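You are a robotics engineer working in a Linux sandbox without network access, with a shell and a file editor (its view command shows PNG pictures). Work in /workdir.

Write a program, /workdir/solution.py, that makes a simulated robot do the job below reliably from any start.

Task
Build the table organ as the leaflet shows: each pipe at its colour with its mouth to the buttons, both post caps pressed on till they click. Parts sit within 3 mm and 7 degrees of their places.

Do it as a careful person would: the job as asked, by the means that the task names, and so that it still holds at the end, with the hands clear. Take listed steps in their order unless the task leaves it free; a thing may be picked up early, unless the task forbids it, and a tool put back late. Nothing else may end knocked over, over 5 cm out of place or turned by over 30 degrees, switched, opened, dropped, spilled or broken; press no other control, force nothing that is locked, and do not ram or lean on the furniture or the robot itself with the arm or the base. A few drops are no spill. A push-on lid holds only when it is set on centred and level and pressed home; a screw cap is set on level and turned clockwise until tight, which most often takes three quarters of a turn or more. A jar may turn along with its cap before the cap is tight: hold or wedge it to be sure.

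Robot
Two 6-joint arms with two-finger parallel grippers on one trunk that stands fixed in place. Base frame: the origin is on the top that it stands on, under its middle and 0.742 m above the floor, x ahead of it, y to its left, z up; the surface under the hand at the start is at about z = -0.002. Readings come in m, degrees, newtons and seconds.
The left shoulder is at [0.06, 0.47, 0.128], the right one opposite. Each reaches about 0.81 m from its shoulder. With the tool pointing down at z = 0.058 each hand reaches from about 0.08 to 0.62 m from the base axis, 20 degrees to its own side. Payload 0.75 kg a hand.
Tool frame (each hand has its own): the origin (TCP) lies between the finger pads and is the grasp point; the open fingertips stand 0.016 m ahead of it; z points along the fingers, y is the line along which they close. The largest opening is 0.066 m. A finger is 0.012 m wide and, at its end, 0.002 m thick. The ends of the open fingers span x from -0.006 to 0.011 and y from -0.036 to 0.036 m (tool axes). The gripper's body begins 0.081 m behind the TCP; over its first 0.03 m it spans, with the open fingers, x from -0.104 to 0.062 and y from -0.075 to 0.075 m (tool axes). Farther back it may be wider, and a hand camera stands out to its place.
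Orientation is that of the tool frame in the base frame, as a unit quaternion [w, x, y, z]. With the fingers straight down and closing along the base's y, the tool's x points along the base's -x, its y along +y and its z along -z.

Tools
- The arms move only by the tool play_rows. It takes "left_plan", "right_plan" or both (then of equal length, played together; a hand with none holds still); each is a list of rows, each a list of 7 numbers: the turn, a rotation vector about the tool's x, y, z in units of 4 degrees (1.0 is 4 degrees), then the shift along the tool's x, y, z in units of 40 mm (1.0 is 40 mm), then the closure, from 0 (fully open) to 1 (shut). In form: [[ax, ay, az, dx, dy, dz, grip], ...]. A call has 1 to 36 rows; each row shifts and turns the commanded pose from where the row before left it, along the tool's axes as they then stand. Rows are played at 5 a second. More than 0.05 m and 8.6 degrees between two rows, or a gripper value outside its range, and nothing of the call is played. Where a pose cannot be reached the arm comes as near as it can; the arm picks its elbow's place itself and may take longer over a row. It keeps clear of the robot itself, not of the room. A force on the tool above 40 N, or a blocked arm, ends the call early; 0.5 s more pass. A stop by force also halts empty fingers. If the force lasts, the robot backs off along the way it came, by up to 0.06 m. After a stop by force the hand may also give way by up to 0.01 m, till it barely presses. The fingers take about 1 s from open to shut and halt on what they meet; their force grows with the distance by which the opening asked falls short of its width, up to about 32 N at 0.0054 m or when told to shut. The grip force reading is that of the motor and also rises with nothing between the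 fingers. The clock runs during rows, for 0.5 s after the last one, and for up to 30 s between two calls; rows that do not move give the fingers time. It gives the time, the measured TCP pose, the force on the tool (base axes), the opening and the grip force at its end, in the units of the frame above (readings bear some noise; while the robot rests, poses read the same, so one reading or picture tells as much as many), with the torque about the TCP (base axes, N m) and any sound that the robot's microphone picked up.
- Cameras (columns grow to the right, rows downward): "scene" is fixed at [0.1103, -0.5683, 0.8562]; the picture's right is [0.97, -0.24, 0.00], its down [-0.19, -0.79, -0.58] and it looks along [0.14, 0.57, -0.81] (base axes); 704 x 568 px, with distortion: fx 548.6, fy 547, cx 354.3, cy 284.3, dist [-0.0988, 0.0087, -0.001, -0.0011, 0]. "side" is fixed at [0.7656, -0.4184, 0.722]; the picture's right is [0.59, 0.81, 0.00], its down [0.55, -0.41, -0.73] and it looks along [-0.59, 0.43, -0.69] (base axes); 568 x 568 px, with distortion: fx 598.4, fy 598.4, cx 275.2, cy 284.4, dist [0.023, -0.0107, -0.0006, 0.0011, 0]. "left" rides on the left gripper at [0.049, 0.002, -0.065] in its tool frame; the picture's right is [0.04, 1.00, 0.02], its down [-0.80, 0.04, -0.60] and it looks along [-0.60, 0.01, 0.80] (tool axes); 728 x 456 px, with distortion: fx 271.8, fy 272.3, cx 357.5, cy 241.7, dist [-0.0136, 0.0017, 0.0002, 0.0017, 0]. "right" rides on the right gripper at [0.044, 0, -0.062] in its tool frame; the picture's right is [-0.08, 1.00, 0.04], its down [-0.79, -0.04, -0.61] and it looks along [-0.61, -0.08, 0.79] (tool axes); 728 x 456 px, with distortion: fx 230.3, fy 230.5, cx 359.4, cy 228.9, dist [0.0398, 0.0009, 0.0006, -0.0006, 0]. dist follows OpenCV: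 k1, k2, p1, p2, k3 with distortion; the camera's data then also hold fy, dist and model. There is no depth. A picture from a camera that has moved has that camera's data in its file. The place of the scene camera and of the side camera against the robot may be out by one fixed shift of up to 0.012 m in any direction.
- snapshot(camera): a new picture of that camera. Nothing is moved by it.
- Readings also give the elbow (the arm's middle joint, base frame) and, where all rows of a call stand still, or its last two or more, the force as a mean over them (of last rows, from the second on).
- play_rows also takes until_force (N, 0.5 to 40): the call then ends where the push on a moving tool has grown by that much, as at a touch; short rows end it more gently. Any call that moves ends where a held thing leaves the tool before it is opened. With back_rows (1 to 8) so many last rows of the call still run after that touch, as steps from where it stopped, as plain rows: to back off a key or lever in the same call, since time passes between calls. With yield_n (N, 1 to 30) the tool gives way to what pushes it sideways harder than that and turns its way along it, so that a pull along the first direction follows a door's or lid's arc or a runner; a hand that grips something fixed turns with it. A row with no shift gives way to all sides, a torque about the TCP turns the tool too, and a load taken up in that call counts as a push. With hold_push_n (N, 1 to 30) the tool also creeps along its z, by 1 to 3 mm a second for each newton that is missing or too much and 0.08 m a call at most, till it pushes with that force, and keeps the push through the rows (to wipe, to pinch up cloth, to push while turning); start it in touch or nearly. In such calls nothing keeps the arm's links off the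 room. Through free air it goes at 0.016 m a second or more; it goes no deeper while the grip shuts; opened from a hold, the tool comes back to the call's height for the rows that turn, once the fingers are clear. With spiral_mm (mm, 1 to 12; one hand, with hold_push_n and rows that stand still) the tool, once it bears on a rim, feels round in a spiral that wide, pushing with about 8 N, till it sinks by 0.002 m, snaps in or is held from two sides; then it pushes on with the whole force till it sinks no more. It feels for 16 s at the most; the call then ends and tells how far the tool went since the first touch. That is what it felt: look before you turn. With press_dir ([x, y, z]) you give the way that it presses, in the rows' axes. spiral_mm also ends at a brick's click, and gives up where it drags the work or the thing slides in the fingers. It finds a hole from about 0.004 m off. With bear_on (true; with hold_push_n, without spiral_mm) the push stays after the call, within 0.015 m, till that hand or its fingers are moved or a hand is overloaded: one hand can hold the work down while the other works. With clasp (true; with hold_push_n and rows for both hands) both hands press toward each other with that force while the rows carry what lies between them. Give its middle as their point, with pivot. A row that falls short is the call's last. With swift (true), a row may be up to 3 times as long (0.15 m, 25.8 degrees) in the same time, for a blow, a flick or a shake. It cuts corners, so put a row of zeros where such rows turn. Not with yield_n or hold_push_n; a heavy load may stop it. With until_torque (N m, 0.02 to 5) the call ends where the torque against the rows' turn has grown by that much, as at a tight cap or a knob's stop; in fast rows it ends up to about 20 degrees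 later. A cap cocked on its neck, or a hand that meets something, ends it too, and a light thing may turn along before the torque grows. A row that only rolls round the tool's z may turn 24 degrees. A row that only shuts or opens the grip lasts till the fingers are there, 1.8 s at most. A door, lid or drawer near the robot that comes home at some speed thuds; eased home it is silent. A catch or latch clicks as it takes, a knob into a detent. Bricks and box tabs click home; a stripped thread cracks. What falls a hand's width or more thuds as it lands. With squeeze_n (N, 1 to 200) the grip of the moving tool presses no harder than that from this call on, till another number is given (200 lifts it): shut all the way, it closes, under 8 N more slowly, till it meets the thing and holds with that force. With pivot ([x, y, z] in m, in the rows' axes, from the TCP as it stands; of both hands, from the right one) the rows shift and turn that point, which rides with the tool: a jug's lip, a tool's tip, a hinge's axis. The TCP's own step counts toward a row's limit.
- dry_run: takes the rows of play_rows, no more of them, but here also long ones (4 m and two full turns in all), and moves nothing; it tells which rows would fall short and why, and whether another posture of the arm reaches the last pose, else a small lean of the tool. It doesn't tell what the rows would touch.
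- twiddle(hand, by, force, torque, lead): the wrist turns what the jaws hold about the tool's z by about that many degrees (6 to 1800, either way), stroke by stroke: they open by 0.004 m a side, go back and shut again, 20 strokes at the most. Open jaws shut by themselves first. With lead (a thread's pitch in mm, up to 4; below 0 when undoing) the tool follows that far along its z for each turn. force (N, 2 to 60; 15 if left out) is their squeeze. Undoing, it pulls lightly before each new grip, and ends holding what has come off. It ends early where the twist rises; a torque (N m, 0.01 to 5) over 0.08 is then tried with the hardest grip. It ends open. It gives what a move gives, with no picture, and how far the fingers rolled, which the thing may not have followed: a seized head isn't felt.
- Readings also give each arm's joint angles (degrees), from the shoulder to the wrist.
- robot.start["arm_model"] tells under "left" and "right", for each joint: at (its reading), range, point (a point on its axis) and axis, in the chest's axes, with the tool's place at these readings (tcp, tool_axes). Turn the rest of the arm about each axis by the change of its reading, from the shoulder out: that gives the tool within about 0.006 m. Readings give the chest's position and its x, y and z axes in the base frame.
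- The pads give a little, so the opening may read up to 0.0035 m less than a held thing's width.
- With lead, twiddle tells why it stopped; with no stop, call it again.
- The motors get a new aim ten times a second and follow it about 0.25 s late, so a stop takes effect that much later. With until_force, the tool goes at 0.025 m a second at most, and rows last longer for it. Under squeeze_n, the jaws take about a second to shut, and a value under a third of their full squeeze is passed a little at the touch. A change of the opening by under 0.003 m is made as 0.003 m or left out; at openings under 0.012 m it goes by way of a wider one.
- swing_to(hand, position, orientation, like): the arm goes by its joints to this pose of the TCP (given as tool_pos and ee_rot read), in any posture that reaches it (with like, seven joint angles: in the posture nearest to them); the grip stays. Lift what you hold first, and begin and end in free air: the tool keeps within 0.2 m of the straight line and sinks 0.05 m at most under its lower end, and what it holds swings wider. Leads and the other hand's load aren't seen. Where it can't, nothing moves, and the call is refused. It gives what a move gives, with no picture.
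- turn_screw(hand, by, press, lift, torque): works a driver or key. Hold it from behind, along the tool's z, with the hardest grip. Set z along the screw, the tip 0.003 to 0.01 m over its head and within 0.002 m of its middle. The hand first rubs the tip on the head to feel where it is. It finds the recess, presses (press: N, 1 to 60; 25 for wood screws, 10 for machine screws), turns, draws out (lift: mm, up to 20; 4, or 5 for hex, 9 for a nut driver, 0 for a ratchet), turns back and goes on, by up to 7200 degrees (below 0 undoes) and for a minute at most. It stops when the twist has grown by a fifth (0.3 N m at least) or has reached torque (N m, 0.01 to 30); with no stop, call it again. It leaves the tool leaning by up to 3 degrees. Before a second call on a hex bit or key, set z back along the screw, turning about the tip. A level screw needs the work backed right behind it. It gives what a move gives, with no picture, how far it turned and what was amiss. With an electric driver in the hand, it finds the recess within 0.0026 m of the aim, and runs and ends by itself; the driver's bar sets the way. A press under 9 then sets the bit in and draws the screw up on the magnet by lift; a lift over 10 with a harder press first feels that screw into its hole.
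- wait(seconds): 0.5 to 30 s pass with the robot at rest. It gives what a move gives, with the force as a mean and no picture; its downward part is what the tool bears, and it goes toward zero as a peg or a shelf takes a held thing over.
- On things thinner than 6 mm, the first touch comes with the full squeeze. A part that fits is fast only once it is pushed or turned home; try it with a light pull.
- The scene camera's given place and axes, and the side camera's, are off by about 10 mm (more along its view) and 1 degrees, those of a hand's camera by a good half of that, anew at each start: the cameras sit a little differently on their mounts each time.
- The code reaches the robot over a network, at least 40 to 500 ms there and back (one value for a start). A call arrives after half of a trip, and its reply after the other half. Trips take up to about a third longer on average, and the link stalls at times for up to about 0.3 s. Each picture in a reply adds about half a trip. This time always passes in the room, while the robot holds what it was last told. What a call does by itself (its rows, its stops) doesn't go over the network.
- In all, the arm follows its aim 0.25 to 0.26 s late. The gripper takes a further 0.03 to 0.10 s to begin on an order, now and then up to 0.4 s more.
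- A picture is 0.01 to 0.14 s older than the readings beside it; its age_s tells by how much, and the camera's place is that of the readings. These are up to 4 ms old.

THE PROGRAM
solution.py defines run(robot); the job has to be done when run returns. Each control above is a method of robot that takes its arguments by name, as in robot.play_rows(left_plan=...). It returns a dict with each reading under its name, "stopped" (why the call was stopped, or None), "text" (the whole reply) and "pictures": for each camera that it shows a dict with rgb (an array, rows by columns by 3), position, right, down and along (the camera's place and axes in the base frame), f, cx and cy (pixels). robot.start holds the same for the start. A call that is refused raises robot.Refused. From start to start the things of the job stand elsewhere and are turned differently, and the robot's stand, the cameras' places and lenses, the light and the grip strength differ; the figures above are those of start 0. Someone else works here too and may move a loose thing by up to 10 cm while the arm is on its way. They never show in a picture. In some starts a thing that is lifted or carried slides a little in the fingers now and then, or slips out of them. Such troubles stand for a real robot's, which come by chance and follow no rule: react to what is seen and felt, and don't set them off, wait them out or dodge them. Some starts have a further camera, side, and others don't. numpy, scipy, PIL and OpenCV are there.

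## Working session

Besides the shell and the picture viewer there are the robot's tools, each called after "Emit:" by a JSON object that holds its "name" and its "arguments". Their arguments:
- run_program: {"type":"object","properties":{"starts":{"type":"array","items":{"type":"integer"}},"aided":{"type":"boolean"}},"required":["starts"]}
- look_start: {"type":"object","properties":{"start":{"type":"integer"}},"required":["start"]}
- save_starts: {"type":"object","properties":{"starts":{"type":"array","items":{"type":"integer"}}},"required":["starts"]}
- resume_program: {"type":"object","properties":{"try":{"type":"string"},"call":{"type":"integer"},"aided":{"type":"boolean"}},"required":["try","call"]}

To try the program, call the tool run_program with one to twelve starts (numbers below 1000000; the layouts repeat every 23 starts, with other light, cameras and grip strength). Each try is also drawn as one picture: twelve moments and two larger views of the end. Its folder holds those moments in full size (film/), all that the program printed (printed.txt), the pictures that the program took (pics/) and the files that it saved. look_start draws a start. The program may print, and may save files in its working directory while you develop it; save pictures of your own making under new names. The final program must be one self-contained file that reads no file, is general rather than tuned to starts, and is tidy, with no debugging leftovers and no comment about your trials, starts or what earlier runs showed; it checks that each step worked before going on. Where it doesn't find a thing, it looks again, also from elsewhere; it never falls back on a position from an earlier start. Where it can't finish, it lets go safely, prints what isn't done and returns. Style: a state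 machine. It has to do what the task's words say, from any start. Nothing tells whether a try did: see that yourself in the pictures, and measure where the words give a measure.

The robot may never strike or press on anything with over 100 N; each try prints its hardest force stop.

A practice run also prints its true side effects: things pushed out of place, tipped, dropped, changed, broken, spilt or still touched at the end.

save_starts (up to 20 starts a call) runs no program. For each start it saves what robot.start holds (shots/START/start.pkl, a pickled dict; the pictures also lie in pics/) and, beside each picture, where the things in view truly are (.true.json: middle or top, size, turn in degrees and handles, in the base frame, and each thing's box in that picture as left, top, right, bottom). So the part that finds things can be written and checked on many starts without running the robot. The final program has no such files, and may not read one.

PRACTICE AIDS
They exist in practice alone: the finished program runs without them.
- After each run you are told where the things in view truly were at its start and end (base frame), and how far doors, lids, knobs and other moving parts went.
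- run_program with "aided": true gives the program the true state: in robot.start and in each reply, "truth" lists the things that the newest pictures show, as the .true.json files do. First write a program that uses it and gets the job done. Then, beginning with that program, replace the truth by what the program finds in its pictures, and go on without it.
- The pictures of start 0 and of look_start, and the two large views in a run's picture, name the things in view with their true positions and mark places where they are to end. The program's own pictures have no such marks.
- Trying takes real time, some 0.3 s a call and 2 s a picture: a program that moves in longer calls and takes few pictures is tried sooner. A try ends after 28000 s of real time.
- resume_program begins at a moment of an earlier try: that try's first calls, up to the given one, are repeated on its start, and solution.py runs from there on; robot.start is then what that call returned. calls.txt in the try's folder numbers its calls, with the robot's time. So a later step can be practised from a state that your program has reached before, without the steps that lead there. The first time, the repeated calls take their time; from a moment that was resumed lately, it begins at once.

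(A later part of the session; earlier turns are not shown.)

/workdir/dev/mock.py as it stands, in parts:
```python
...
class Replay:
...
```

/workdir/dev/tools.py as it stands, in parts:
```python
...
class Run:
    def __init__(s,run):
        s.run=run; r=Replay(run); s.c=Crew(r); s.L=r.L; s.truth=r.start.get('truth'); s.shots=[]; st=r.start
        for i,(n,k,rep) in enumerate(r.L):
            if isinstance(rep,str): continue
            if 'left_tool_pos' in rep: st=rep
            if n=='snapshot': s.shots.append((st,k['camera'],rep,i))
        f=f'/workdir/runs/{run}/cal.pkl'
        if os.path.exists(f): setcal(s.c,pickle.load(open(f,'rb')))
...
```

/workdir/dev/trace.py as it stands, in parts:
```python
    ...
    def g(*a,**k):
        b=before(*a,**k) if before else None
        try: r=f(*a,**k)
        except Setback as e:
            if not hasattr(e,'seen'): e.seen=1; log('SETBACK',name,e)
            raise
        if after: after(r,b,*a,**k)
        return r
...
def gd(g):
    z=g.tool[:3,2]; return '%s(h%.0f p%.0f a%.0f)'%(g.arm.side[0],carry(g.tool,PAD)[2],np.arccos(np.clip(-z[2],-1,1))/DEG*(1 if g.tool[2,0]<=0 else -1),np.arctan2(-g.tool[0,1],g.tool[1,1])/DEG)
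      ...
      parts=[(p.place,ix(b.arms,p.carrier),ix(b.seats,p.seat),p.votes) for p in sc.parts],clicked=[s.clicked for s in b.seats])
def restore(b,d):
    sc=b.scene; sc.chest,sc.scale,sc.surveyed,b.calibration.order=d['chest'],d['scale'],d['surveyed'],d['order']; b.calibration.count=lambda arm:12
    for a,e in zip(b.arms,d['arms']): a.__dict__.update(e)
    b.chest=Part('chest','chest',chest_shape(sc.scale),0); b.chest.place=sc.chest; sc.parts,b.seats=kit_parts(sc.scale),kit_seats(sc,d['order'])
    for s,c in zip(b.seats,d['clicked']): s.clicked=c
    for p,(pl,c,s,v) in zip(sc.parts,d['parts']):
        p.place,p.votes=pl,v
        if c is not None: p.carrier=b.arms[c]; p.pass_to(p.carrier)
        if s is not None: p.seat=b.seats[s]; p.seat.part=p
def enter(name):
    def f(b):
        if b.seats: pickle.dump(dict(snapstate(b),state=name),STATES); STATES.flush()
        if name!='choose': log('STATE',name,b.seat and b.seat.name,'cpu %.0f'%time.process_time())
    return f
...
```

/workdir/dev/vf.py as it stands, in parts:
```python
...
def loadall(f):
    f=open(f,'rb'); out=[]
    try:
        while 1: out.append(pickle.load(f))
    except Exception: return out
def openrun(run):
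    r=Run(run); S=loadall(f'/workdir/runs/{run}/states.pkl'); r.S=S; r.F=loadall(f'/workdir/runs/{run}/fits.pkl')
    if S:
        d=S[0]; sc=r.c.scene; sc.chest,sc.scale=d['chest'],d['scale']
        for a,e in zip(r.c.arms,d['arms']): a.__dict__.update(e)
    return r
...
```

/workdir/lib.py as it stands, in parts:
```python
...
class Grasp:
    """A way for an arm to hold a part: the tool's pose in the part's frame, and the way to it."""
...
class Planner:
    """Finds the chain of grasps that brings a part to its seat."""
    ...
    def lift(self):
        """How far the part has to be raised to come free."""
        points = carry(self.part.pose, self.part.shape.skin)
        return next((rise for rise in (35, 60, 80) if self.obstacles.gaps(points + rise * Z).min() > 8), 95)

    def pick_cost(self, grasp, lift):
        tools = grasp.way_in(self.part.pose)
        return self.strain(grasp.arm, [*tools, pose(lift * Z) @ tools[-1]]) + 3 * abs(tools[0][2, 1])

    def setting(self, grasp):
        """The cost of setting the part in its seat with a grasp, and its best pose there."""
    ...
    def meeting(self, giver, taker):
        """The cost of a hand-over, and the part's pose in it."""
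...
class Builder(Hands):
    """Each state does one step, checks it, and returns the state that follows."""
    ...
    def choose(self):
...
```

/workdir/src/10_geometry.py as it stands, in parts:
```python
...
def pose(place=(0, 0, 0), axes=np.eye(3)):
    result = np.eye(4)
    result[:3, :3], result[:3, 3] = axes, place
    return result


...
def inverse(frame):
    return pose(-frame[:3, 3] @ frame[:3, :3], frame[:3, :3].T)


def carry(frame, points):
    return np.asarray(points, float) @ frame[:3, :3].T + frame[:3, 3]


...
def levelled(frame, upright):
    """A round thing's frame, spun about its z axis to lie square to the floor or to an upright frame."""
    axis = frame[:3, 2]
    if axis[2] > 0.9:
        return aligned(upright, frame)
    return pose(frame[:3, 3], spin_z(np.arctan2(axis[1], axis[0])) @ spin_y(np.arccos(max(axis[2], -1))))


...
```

```bash
cd /workdir && cat > dev/off.py <<'E'
from vf import *
def trace_ns():
    ns=dict(lib.__dict__); s=open('/workdir/dev/trace.py').read()
    exec(s[s.index('def tw'):s.index('FITS=')]+s[s.index('def restore'):s.index('def enter')],ns); return ns
NS=trace_ns(); gd=NS['gd']; tw=NS['tw']
def at(run,n):
    """Builder as it was at call n (a state's start)"""
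    S=loadall(f'/workdir/runs/{run}/states.pkl'); d=[s for s in S if s['n']<=n][-1]; R=Replay(run); b=Builder(R); NS['restore'](b,d)
    b.link.state=next(r for _,_,r in R.L[:n+1][::-1] if isinstance(r,dict) and 'left_tool_pos' in r); b.choose(); b.d=d; return b
def loc(b,p): return (carry(inverse(b.scene.chest),p)/b.scene.scale).round()
E
cat > tmp/u5.py <<'E'
from off import *
for run,n in (('013_start9',235),('013_start6',382)):
    b=at(run,n); p=b.part; print(run,b.d['state'],p.name,loc(b,p.middle),p.middle,p.pose[:3,2],p.votes)
    if p.round: p.pose=levelled(p.pose,b.scene.chest)
    P=Planner(b.scene,p,b.seat)
    if p.carrier: h=Grasp(p.carrier,p,inverse(p.place)); print('held',gd(h)); print('meets',[gd(g) for g in P.grasps if g.arm is not h.arm and P.meeting(h,g)[0]<np.inf])
    else: print('pick',[gd(g) for g in P.grasps if P.pick_cost(g,P.lift())<np.inf])
    print('set',[gd(g) for g in ([f[0] for f in P.families] if p.round else P.grasps) if P.setting(g)[0]<np.inf])
E
./py tmp/u5.py; ./lg 013_start9 110 999 | grep -E "cap|chain" | head -8; ./lg 013_start3 266 999 "  sight" | head -40
```

```text
013_start9 pick brass cap [-169.  325.  -40.] [219.21 297.55   7.13] [-0.44  0.89 -0.09] [0. 0. 0. 0.]
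pick ['l(h8 p-105 a180)', 'l(h8 p-90 a180)']
set ['l(h8 p-75 a-0)', 'l(h8 p-60 a-0)', 'l(h8 p-45 a-0)', 'l(h8 p-30 a-0)', 'l(h8 p-15 a-0)', 'l(h8 p0 a-0)', 'l(h8 p15 a-0)', 'l(h8 p30 a-0)', 'l(h8 p45 a-0)', 'l(h8 p60 a-0)', 'l(h8 p75 a-0)', 'r(h8 p-60 a-0)', 'r(h8 p-45 a-0)', 'r(h8 p45 a-0)', 'r(h8 p60 a-0)']
013_start6 carry_on yellow pipe [  34. -320.   95.] [ 486.02 -235.9   140.06] [-0.  0.  1.] [  0.    -0.15 -10.24  -0.04]
held r(h56 p65 a-180)
meets ['l(h36 p-115 a90)', 'l(h36 p-115 a180)', 'l(h36 p-115 a-90)', 'l(h36 p-140 a90)', 'l(h36 p-140 a180)', 'l(h36 p-140 a-90)', 'l(h36 p115 a-0)', 'l(h36 p115 a90)', 'l(h36 p115 a-90)', 'l(h36 p140 a-0)', 'l(h36 p140 a90)', 'l(h36 p140 a180)', 'l(h36 p140 a-90)', 'l(h95 p-30 a180)', 'l(h95 p-45 a180)', 'l(h95 p-65 a180)', 'l(h95 p-115 a180)', 'l(h95 p30 a-0)', 'l(h95 p45 a-0)', 'l(h95 p65 a-0)', 'l(h95 p115 a-0)', 'l(h115 p-30 a180)', 'l(h115 p-45 a180)', 'l(h115 p-65 a180)', 'l(h115 p-115 a180)', 'l(h115 p15 a-0)', 'l(h115 p30 a-0)', 'l(h115 p45 a-0)', 'l(h115 p65 a-0)', 'l(h115 p115 a-0)', 'l(h135 p-15 a180)', 'l(h135 p-30 a180)', 'l(h135 p-45 a180)', 'l(h135 p-65 a180)', 'l(h135 p-65 a-90)', 'l(h135 p-115 a180)', 'l(h135 p15 a-0)', 'l(h135 p30 a-0)', 'l(h135 p45 a-0)', 'l(h135 p65 a-0)', 'l(h135 p65 a90)', 'l(h135 p115 a-0)']
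set ['l(h75 p15 a-90)', 'l(h75 p30 a-90)', 'l(h95 p-15 a90)', 'l(h95 p15 a-90)', 'l(h95 p30 a-90)', 'l(h115 p-15 a90)', 'l(h115 p-30 a90)', 'l(h115 p15 a-90)', 'l(h115 p30 a-90)', 'l(h115 p45 a-90)', 'l(h135 p-15 a90)', 'l(h135 p-30 a90)', 'l(h135 p15 a-90)', 'l(h135 p30 a-90)', 'l(h135 p45 a-90)', 'l(h135 p65 a-90)', 'r(h115 p65 a90)', 'r(h135 p65 a90)']
118 p36 spot brass cap False [-164. 315. -39.] [-0.4 0.8 -0.0] 
118 p36 spot brass cap False [-191. -304. -41.] [0.3 -0.9 0.0] 
118 p36 chain r(h4 p20 a90)
127 p38 chain r(h5 p20 a90)
185 p72 chain r(h4 p21 a90)
235 p101 STATE pick left cap cpu 59
235 p101 SETBACK chain no way was found to bring the brass cap to its seat
235 p101 STATE recover left cap cpu 60
266 p97 line r 38 err(tool) [-2.1 0.7 3.5 -0.4 0.1 -0.1]
268 p99 SETBACK measure the brass cap could not be made out at its seat
268 p99 STATE recover right cap cpu 57
268 p99 STATE pick right cap cpu 57
268 p99 chain r(h8 p0 a150)
270 p99 travel r 4 [42. 28. 65. 0. 87. -114.] err [0.7 -1.3 2.9]
271 p100 confirm False [0. 0. 0.] [0. 0. 0.] [0. -137. 64.]
271 p100 STATE find right cap cpu 58
273 p100 travel l 2 [-28. -30. 114. -4. 83. 17.] err [0.7 2.1 0.5]
275 p100 travel r 2 [60. 24. 65. -13. 91. 15.] err [0.5 1.2 -0.9]
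279 p101 travel r 2 [44. 26. 55. -19. 89. -146.] err [0.7 0.2 0.2]
282 p102 travel r 2 [49. 1. 103. -1. 75. 43.] err [0.3 0.6 -0.4]
283 p103 spot brass cap False NO
283 p103 spot brass cap False NO
285 p103 travel r 2 [53. 21. 70. -36. 103. 29.] err [-0.1 -0.6 -0.3]
286 p104 spot brass cap False NO
286 p104 spot brass cap False NO
288 p104 travel r 2 [4. -8. 104. 27. 71. -22.] err [-0.0 0.0 0.4]
289 p105 spot brass cap False NO
289 p105 spot brass cap False NO
291 p105 travel r 2 [1. 7. 83. 25. 98. 55.] err [0.0 -0.2 -1.1]
292 p106 spot brass cap False NO
292 p106 spot brass cap False NO
294 p106 travel l 2 [-56. 15. 78. 1. 74. -80.] err [0.6 0.7 0.5]
295 p107 spot brass cap False NO
295 p107 spot brass cap False NO
297 p107 travel l 2 [-52. 14. 84. -28. 71. -80.] err [-0.3 0.0 -0.2]
298 p108 spot brass cap False NO
298 p108 spot brass cap False NO
300 p108 travel r 2 [47. 7. 96. 33. 67. 89.] err [-0.5 -0.8 0.9]
301 p109 spot brass cap False NO
301 p109 spot brass cap False NO
303 p109 travel r 2 [28. -0. 98. 2. 99. -9.] err [0.6 0.8 0.1]
304 p110 spot brass cap False NO
304 p110 spot brass cap False NO
306 p110 travel r 2 [42. 3. 105. 24. 95. 32.] err [-0.0 -0.5 -1.]
307 p111 spot brass cap False NO
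307 p111 spot brass cap False NO
309 p111 travel r 2 [-4. 28. 62. 8. 99. -62.] err [-0.5 -0.1 0.0]
310 p112 spot brass cap False NO
```

```bash
cd /workdir && ls && wc -l src/* && cat src/10_geometry.py src/20_arm.py
```

```text
build.py
dev
exp
lg
lib.py
mont.py
pics
py
runs
shots
solution.py
src
start0
tmp
  155 src/10_geometry.py
  320 src/20_arm.py
  302 src/30_kit.py
   69 src/40_paths.py
  169 src/50_view.py
  115 src/55_calibration.py
   75 src/60_fit.py
  149 src/65_find.py
   96 src/70_crew.py
  125 src/75_plan.py
  133 src/80_hands.py
  151 src/90_job.py
 1859 total
"""Builds the table organ in the leaflet's order: rack, post caps, pipes, buttons.

The arms first calibrate themselves on the holes of the wind chest. Each part is then
found by the hand cameras, picked up, handed over where that is needed, measured in the
fingers, set in its seat and checked. Lengths are in mm, angles in radians.
"""
import itertools
from collections import Counter
from functools import cached_property, lru_cache

import cv2
import numpy as np
from scipy.optimize import least_squares, linear_sum_assignment
from scipy.spatial import ConvexHull

DEG = np.pi / 180
X, Y, Z = np.eye(3)


class Setback(Exception):
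    """A step did not work out."""


# ---------------------------------------------------------------- poses and solids

def norm(v):
    return np.sqrt(np.square(v).sum(-1))


def unit(v):
    return v / np.maximum(norm(v), 1e-9)[..., None]


def heading(azimuth, elevation=0.0):
    flat = np.cos(elevation)
    return np.array([flat * np.cos(azimuth), flat * np.sin(azimuth), np.sin(elevation)])


def pose(place=(0, 0, 0), axes=np.eye(3)):
    result = np.eye(4)
    result[:3, :3], result[:3, 3] = axes, place
    return result


def turn(vector):
    return pose(axes=cv2.Rodrigues(np.array(vector, float))[0])


def turn_of(frame):
    return cv2.Rodrigues(frame[:3, :3].copy())[0].ravel()


def inverse(frame):
    return pose(-frame[:3, 3] @ frame[:3, :3], frame[:3, :3].T)


def carry(frame, points):
    return np.asarray(points, float) @ frame[:3, :3].T + frame[:3, 3]


def about(point, vector):
    return pose(point) @ turn(vector) @ pose(-point)


def twist(vector):
    return pose(vector[:3]) @ turn(vector[3:])


def twist_of(frame):
    return np.r_[frame[:3, 3], turn_of(frame)]


def leeway(shift, degrees):
    """The six spreads of a twist."""
    return np.r_[shift * np.ones(3), degrees * np.full(3, DEG)]


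def aligned(frame, target):
    """A frame at the target's place, turned by the least that gives it the target's z axis."""
    axis = np.cross(frame[:3, 2], target[:3, 2])
    swing = turn(unit(axis) * np.arctan2(norm(axis), frame[:3, 2] @ target[:3, 2]))
    return pose(target[:3, 3], (swing @ frame)[:3, :3])


def levelled(frame, upright):
    """A round thing's frame, spun about its z axis to lie square to the floor or to an upright frame."""
    axis = frame[:3, 2]
    if axis[2] > 0.9:
        return aligned(upright, frame)
    return pose(frame[:3, 3], spin_z(np.arctan2(axis[1], axis[0])) @ spin_y(np.arccos(max(axis[2], -1))))


def between(first, last, share):
    """The pose that lies a share of the straight way from first to last."""
    step = inverse(first) @ last
    return first @ pose(share * step[:3, 3]) @ turn(share * turn_of(step))


def taper(z0, x0, y0, z1, x1, y1):
    """A solid, as its eight corners, between two rectangles that are level in z."""
    return np.array([(x, y, z) for z, xs, ys in ((z0, x0, y0), (z1, x1, y1))
                     for y in ys for x in xs], float)


def box(xs, ys, zs):
    return taper(zs[0], xs, ys, zs[1], xs, ys)


def column(half, zs):
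    return box((-half, half), (-half, half), zs)


def skin(solid, spacing):
    """Points spread over the faces of a solid."""
    corners = solid.reshape(2, 2, 2, 3)
    steps = [np.linspace(0, 1, int(norm(np.diff(corners, axis=n)).max() / spacing) + 2) for n in range(3)]
    grid = np.einsum("ai,bj,ck,abcx->ijkx", *[np.array([1 - s, s]) for s in steps], corners)
    outside = np.ones(grid.shape[:3], bool)
    outside[1:-1, 1:-1, 1:-1] = False
    return grid[outside]


class Obstacles:
    """Convex solids, asked for their distance from points and for what they hide."""

    FACES = np.array([(0, 2, 3, 1), (4, 5, 7, 6), (0, 1, 5, 4), (2, 6, 7, 3), (0, 4, 6, 2), (1, 3, 7, 5)])

    def __init__(self, solids):
        solids = np.array(solids)
        quads = solids[:, self.FACES].transpose(2, 1, 0, 3)
        normals = unit(np.cross(quads[2] - quads[0], quads[3] - quads[1]))
        middles = quads.mean(0)
        normals *= np.sign(((middles - solids.mean(1)) * normals).sum(-1))[..., None]
        self.normals = normals.reshape(-1, 3).astype(np.float32)
        self.levels = (normals * middles).sum(-1).reshape(-1, 1).astype(np.float32)

    def heights(self, points):
        over = self.normals @ points.T.astype(np.float32) - self.levels
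        return over.reshape(6, len(self.levels) // 6, len(points))

    def gaps(self, points):
        return self.heights(points).max(0).min(0)

    def hide(self, eye, points, swell=0.0):
        return pierced(self.heights(eye[None]) - swell, self.heights(points) - swell).any(0)


def pierced(start, end):
    """Whether lines pass through a convex solid, by the heights of their ends over its faces."""
    fall = start - end
    fall[fall == 0] = 1e-6
    crossing = start / fall
    enter = np.where(fall > 0, crossing, 0).max(0)
    leave = np.where(fall < 0, crossing, 1).min(0)
    return np.maximum(enter, 0) < np.minimum(leave, 1)
# ---------------------------------------------------------------- the arms

UPPER_ARM = np.array([59.55, 0.0, 300.0])
FOREARM, HAND = 300.0, 199.8
WIDEST = 66.0
PAD = np.array([2.0, 0.0, 12.0])
GRIP_PLAY = leeway((3, 2, 3), (2, 5, 2))
JOINT_LOW = np.array([-165, -90, 22, -166, 14, -168]) * DEG
JOINT_HIGH = np.array([165, 66, 160, 166, 121, 168]) * DEG
USUAL_SAG = np.array([0, 0.115, 0.115, 0.45, 0.4, 0]) * DEG
USUAL_FRICTION = np.array([0.32, 0.24, 0.22, 0.1, 0.1, 0.25]) * DEG
LOAD_FRICTION = np.array([0, 0.055, 0.055, 0, 0, 0]) * DEG
HAND_SOLIDS = np.array([box((-37, 31), (-76, 76), (-112, -78)), box((-113, -62), (-27, 27), (-138, -88)),
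                        box((-62, -36), (-14, 14), (-132, -108)), column(38, (-228, -112))])
UPPER_ARM_SOLID = taper(0, (-45, 45), (-45, 45), 330, (-35, 95), (-45, 45))
FOREARM_SOLID = column(38, (-20, 300))
HAND_SKIN = np.vstack([skin(solid, 24) for solid in HAND_SOLIDS])
FOREARM_SKIN = skin(FOREARM_SOLID, 45)


def spin_z(angle):
    c, s = np.cos(angle), np.sin(angle)
    return np.array([[c, -s, 0], [s, c, 0], [0, 0, 1]])


def spin_y(angle):
    c, s = np.cos(angle), np.sin(angle)
    return np.array([[c, 0, s], [0, 1, 0], [-s, 0, c]])


def finger_solids(opening, levels=(16, -40, -50, -80)):
    """Both fingers in the tool frame, cut into slices at these levels of z."""
    table = np.array([(-80, -22, 24, 6, 29), (-50, -28, 33, 5, 29), (-40, -23, 26, 4.5, 26.5), (16, -4.5, 8.5, 0, 2)])

    def section(z, side):
        x0, x1, inner, outer = (np.interp(z, table[:, 0], table[:, n]) for n in range(1, 5))
        return z, (x0, x1), (side * (opening / 2 + inner), side * (opening / 2 + outer))

    return np.array([taper(*section(a, side), *section(b, side))
                     for side in (-1, 1) for a, b in zip(levels, levels[1:])])


@lru_cache(None)
def finger_skin(opening):
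    slices = finger_solids(opening, (16, 6, -6, -22, -40, -50, -80))
    points = np.vstack([skin(solid, 9 - 0.2 * solid[:, 2].mean()) for solid in slices])
    return np.unique(points.round(3), axis=0)


class Arm:
    """One arm: its kinematics with the calibrated joint offsets, and its soft, sticking drive."""

    def __init__(self, link, side):
        self.link, self.side = link, side
        self.sign = 1 if side == "left" else -1
        self.shoulder = np.array([60.0, self.sign * 470.0, 128.0])
        self.senses = np.array([-self.sign, 1, 1, -self.sign, 1, -self.sign])
        self.offsets, self.mount_error = np.zeros(6), np.zeros(6)
        self.sag, self.friction = USUAL_SAG.copy(), USUAL_FRICTION.copy()
        self.lags, self.residual, self.drag = [], np.zeros(6), np.zeros(6)
        self.command, self.in_step = self.read_tool, False
        self.grip, self.load, self.palette = 0.0, None, {"dark": [(35, 32, 28)]}
        picture = link.picture(side)
        self.mount = inverse(self.read_tool) @ camera_pose(picture)
        edges = np.array([(15, 15), np.array(picture["rgb"].shape[1::-1]) - 15])
        self.field = (edges - (picture["cx"], picture["cy"])) / picture["f"]
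        x, y, z = self.mount[:3, 3]
        self.camera_solid = box((24, x + 17), (y - 11, y + 11), (-92, z + 4))
        self.camera_skin = skin(self.camera_solid, 16)

    @property
    def read_joints(self):
        return np.delete(self.link.state[self.side + "_joint angles"], 2) * self.senses * DEG

    @property
    def read_tool(self):
        w, *vector = self.link.state[self.side + "_ee_rot"]
        vector = np.array(vector)
        told = turn(2 * np.arctan2(norm(vector), w) * unit(vector))
        axes = between(told, self.forward(self.read_joints), 0.4)[:3, :3]
        return pose(1000 * np.array(self.link.state[self.side + "_tool_pos"]), axes)

    @property
    def opening(self):
        return 1000 * self.link.state[self.side + "_opening"]

    @property
    def tool(self):
        return self.correction(self.read_joints) @ self.read_tool

    @property
    def joints(self):
        coarse = self.read_joints + self.offsets
        fine = self.solve(self.tool)
        return fine if fine is not None and np.abs(fine - coarse).max() < DEG else coarse

    @property
    def mount_fix(self):
        return twist(self.mount_error)

    def correction(self, read_joints):
        return self.forward(read_joints + self.offsets) @ inverse(self.forward(read_joints))

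    def frames(self, q):
        """The frames of upper arm, forearm and tool."""
        upper = spin_z(q[0]) @ spin_y(q[1])
        elbow = self.shoulder + upper @ UPPER_ARM
        fore = upper @ spin_y(q[2]) @ spin_z(q[3])
        hand = fore @ spin_y(q[4]) @ spin_z(q[5])
        tip = elbow + FOREARM * fore[:, 2] + HAND * hand[:, 2]
        return pose(self.shoulder, upper), pose(elbow, fore), pose(tip, hand)

    def forward(self, q):
        return self.frames(q)[2]

    def solve(self, tool):
        """Joint angles for a tool pose, elbow up and wrist not flipped; None if too far."""
        wrist = tool[:3, 3] - HAND * tool[:3, 2] - self.shoulder
        upper, crook = norm(UPPER_ARM), np.arctan2(UPPER_ARM[0], UPPER_ARM[2])
        cosine = (wrist @ wrist - upper ** 2 - FOREARM ** 2) / (2 * upper * FOREARM)
        if abs(cosine) > 1:
            return None
        waist, bend = np.arctan2(wrist[1], wrist[0]), np.arccos(cosine)
        lean = np.arctan2(norm(wrist[:2]), wrist[2]) - np.arctan2(FOREARM * np.sin(bend), upper + FOREARM * cosine)
        m = (spin_z(waist) @ spin_y(lean + bend)).T @ tool[:3, :3]
        return np.array([waist, lean - crook, bend + crook, np.arctan2(m[1, 2], m[0, 2]),
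                         np.arctan2(norm(m[:2, 2]), m[2, 2]), np.arctan2(m[2, 1], -m[2, 0])])

    def reach(self, tool, reserve=0.0):
        q = self.solve(tool)
        inside = q is not None and np.all(q > JOINT_LOW + reserve) and np.all(q < JOINT_HIGH - reserve)
        return q if inside else None

    def posture(self, tool):
        q = self.reach(tool, -4 * DEG)
        if q is None:
            raise Setback(f"the {self.side} arm cannot reach there")
        return q

    def hand_solids(self, opening):
        return np.concatenate([finger_solids(opening), HAND_SOLIDS, [self.camera_solid]])

    def solids(self, q=None, opening=None):
        upper, fore, tool = self.frames(self.joints if q is None else q)
        return [*carry(tool, self.hand_solids(opening or self.opening)),
                carry(fore, FOREARM_SOLID), carry(upper, UPPER_ARM_SOLID)]

    def hand_gap(self, tool, opening, obstacles):
        """The room around the hand; its body is to keep farther off than its fingertips."""
        points = np.vstack([finger_skin(round(opening)), HAND_SKIN, self.camera_skin])
        return (obstacles.gaps(carry(tool, points)) - np.clip(-0.13 * points[:, 2], 0, 10)).min()

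    def gap(self, q, opening, obstacles, cargo=None):
        """The room around hand, forearm and cargo (points in the tool frame)."""
        _, fore, tool = self.frames(q)
        room = min(self.hand_gap(tool, opening, obstacles), obstacles.gaps(carry(fore, FOREARM_SKIN)).min() - 10)
        if q[4] > 85 * DEG:
            front = HAND_SKIN[HAND_SKIN[:, 2] > -140]
            if norm(carry(inverse(fore) @ tool, front)[:, :2]).min() < 25:
                return -1.0
        return room if cargo is None else min(room, obstacles.gaps(carry(tool, cargo)).min())

    def share_seen(self, q, points, obstacles):
        """The share of these points that the hand's camera would see in a posture."""
        tool = self.forward(q)
        camera = tool @ self.mount @ self.mount_fix
        local = carry(inverse(camera), points)
        flat = local[:, :2] / np.maximum(local[:, 2:], 1)
        fingers = Obstacles(carry(tool, finger_solids(WIDEST)))
        hidden = obstacles.hide(camera[:3, 3], points, -0.5) | fingers.hide(camera[:3, 3], points, 2)
        return np.mean(np.all((flat > self.field[0]) & (flat < self.field[1]), 1) & ~hidden)

    def weight_torques(self, q, push=0.0):
        """The joints' torques from the arm's weight and from a downward force at the fingertips."""
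        upper, fore, tool = self.frames(q)
        elbow, wrist = fore[:3, 3], tool[:3, 3] - HAND * tool[:3, 2]
        places = np.array([self.shoulder + 0.68 * (elbow - self.shoulder), (elbow + wrist) / 2,
                           carry(tool, (-9, 0, -110)), carry(tool, PAD)])
        weights = np.array([7.8, 10.9, 10.9, push])
        pitch_axis = fore[:3, 1]
        joints = ((self.shoulder, Z, 0), (self.shoulder, upper[:3, 1], 0), (elbow, upper[:3, 1], 1),
                  (wrist, fore[:3, 2], 2), (wrist, pitch_axis, 2), (wrist, tool[:3, 2], 2))
        levers = [(weights[n:] @ (places[n:] - point), axis) for point, axis, n in joints]
        return np.array([lever[0] * axis[1] - lever[1] * axis[0] for lever, axis in levers]) / 1000

    def lag(self, torques):
        """How far the joints rest from their command under these torques, dragged as they are."""
        return self.sag * torques - (self.friction + LOAD_FRICTION * np.abs(torques)) * self.drag

    def aim(self, q, push=0.0):
        """The command under which the joints rest at q and push down so hard."""
        return self.forward(q - self.offsets - self.lag(self.weight_torques(q, -push)) - self.residual)

    def learn(self, fresh):
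        """Takes the present lag behind the command into the model of sag and friction."""
        q, asked = self.joints, self.solve(self.command)
        if asked is None or np.abs(q - self.offsets - asked).max() > 5 * DEG:
            self.in_step = False
            raise Setback(f"the {self.side} arm did not follow")
        lag, torques = q - self.offsets - asked, self.weight_torques(q)
        if fresh:
            self.lags.append((torques, -self.drag, lag + LOAD_FRICTION * np.abs(torques) * self.drag))
            for n, (loads, drags, lags) in enumerate(np.array(self.lags).T):
                terms = np.vstack([np.c_[loads, drags], np.diag([2.0, 1.5])])
                sums = np.r_[lags, 2.0 * USUAL_SAG[n], 1.5 * USUAL_FRICTION[n]]
                self.sag[n], self.friction[n] = np.linalg.lstsq(terms, sums, rcond=None)[0]
        self.residual = np.clip(lag - self.lag(torques), -DEG, DEG)

    def anchor(self):
        """Gives the command outright, since rows only add to a command that is not told back."""
        command = self.command if self.in_step else self.aim(self.joints)
        vector = turn_of(command)
        half = norm(vector) / 2
        self.link.call("swing_to", hand=self.side, position=(command[:3, 3] / 1000).tolist(),
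                       orientation=np.r_[np.cos(half), np.sin(half) * unit(vector)].tolist(),
                       like=list(self.link.state[self.side + "_joint angles"]))
        self.command, self.in_step = command, True

    def play(self, commands, **options):
        if not self.in_step:
            self.anchor()
        rows = []
        for command in commands:
            first, whole = self.command, inverse(self.command) @ command
            count = int(max(norm(whole[:3, 3]) / 49, norm(turn_of(whole)) / (8.5 * DEG))) + 1
            for n in range(count):
                following = between(first, command, (n + 1) / count)
                step, self.command = inverse(self.command) @ following, following
                rows.append(np.r_[turn_of(step) / (4 * DEG), step[:3, 3] / 40, self.grip].round(6).tolist())
            self.command = command
        for n in range(0, len(rows), 36):
            stopped = self.link.call("play_rows", **{self.side + "_plan": rows[n:n + 36]}, **options)
            if stopped:
                self.in_step, self.drag, self.residual = False, np.zeros(6), np.zeros(6)
                raise Setback(f"the {self.side} arm was stopped: {stopped}")

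    def follow(self, path):
        """Plays a path of joint angles, a row each, with sag and friction made up for."""
        if not self.in_step:
            self.anchor()
        commands = []
        for before, q in zip(path, path[1:]):
            self.drag = np.clip(self.drag + (q - before) / (0.05 * DEG), -1, 1)
            commands.append(self.aim(q))
        self.play(commands)

    def travel(self, corners):
        """Goes through free air along straight lines in joint space."""
        path = np.vstack([np.linspace(a, b, int(np.abs(b - a).max() / (3 * DEG)) + 2)
                          for a, b in zip(corners, corners[1:])])
        tools = [self.forward(q) for q in path]
        steps = [inverse(a) @ b for a, b in zip(tools, tools[1:])]
        efforts = [max(norm(step[:3, 3]) / 42, norm(turn_of(step)) / (7.8 * DEG), np.abs(change).max() / (10 * DEG))
                   for step, change in zip(steps, np.diff(path, axis=0))]
        clock = np.r_[0, np.cumsum(efforts)]
        times = clock[-1] * eased(clock[-1])
        self.residual = np.zeros(6)
        self.follow(np.array([np.interp(times, clock, joint) for joint in path.T]).T)
        self.anchor()
        self.learn(fresh=True)

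    def line(self, goal, pace=10.0, free=True):
        """Goes straight to a tool pose at a pace in mm a row; free tells that it ends out of touch."""
        start = self.tool
        step = inverse(start) @ goal
        rows = max(norm(step[:3, 3]) / pace, norm(turn_of(step)) / (4 * DEG))
        path = [self.solve(between(start, goal, share)) for share in eased(rows)]
        if any(q is None for q in path) or np.abs(np.diff(path, axis=0)).max() > 40 * DEG:
            raise Setback(f"the {self.side} arm cannot go straight there")
        self.follow(path)
        if free:
            self.learn(fresh=norm(step[:3, 3]) > 15)

    def shift(self, way, pace=3.0):
        """Shifts the command without turning it, which the arm follows best."""
        rows = int(norm(way) / pace) + 1
        self.play([pose(way * (n + 1) / rows) @ self.command for n in range(rows)])

    def press(self, force):
        """Presses straight down on what the hand touches, and eases off again."""
        q = self.joints
        self.play([self.aim(q, force * share) for share in (0.2, 0.4, 0.6, 0.8, 1, 1, 1, 1, 0.5, 0.1)])

    def set_fingers(self, opening):
        grip = float(np.clip(1 - opening / WIDEST, 0, 1))
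        if grip != self.grip:
            if not self.in_step:
                self.anchor()
            self.grip = grip
            self.play([self.command] * 2)


def eased(rows):
    """Shares of a way, one for each row, that takes so many rows at full pace and ends gently."""
    paces = [0.7, 0.3] if rows < 0.7 else [0.5] + [1.0] * int(rows - 0.35) + [0.55, 0.22, 0.08]
    return np.r_[0, np.cumsum(paces)] / np.sum(paces)


def camera_pose(picture):
    u, _, v = np.linalg.svd(np.array([picture["right"], picture["down"], picture["along"]], float).T)
    return pose(1000 * np.array(picture["position"]), u @ v)


class Link:
    """The connection to the robot; it keeps the newest readings."""

    def __init__(self, robot):
        self.robot, self.state, self.clicks = robot, robot.start, 0

    def call(self, control, **arguments):
        """Runs a control and returns why it was stopped or refused, else None."""
        try:
            self.state = getattr(self.robot, control)(**arguments)
        except self.robot.Refused as refusal:
            return str(refusal)
        self.clicks += "click" in self.state["text"]
        return self.state["stopped"]

    def picture(self, camera):
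        return self.robot.snapshot(camera=camera)["pictures"][camera]
```

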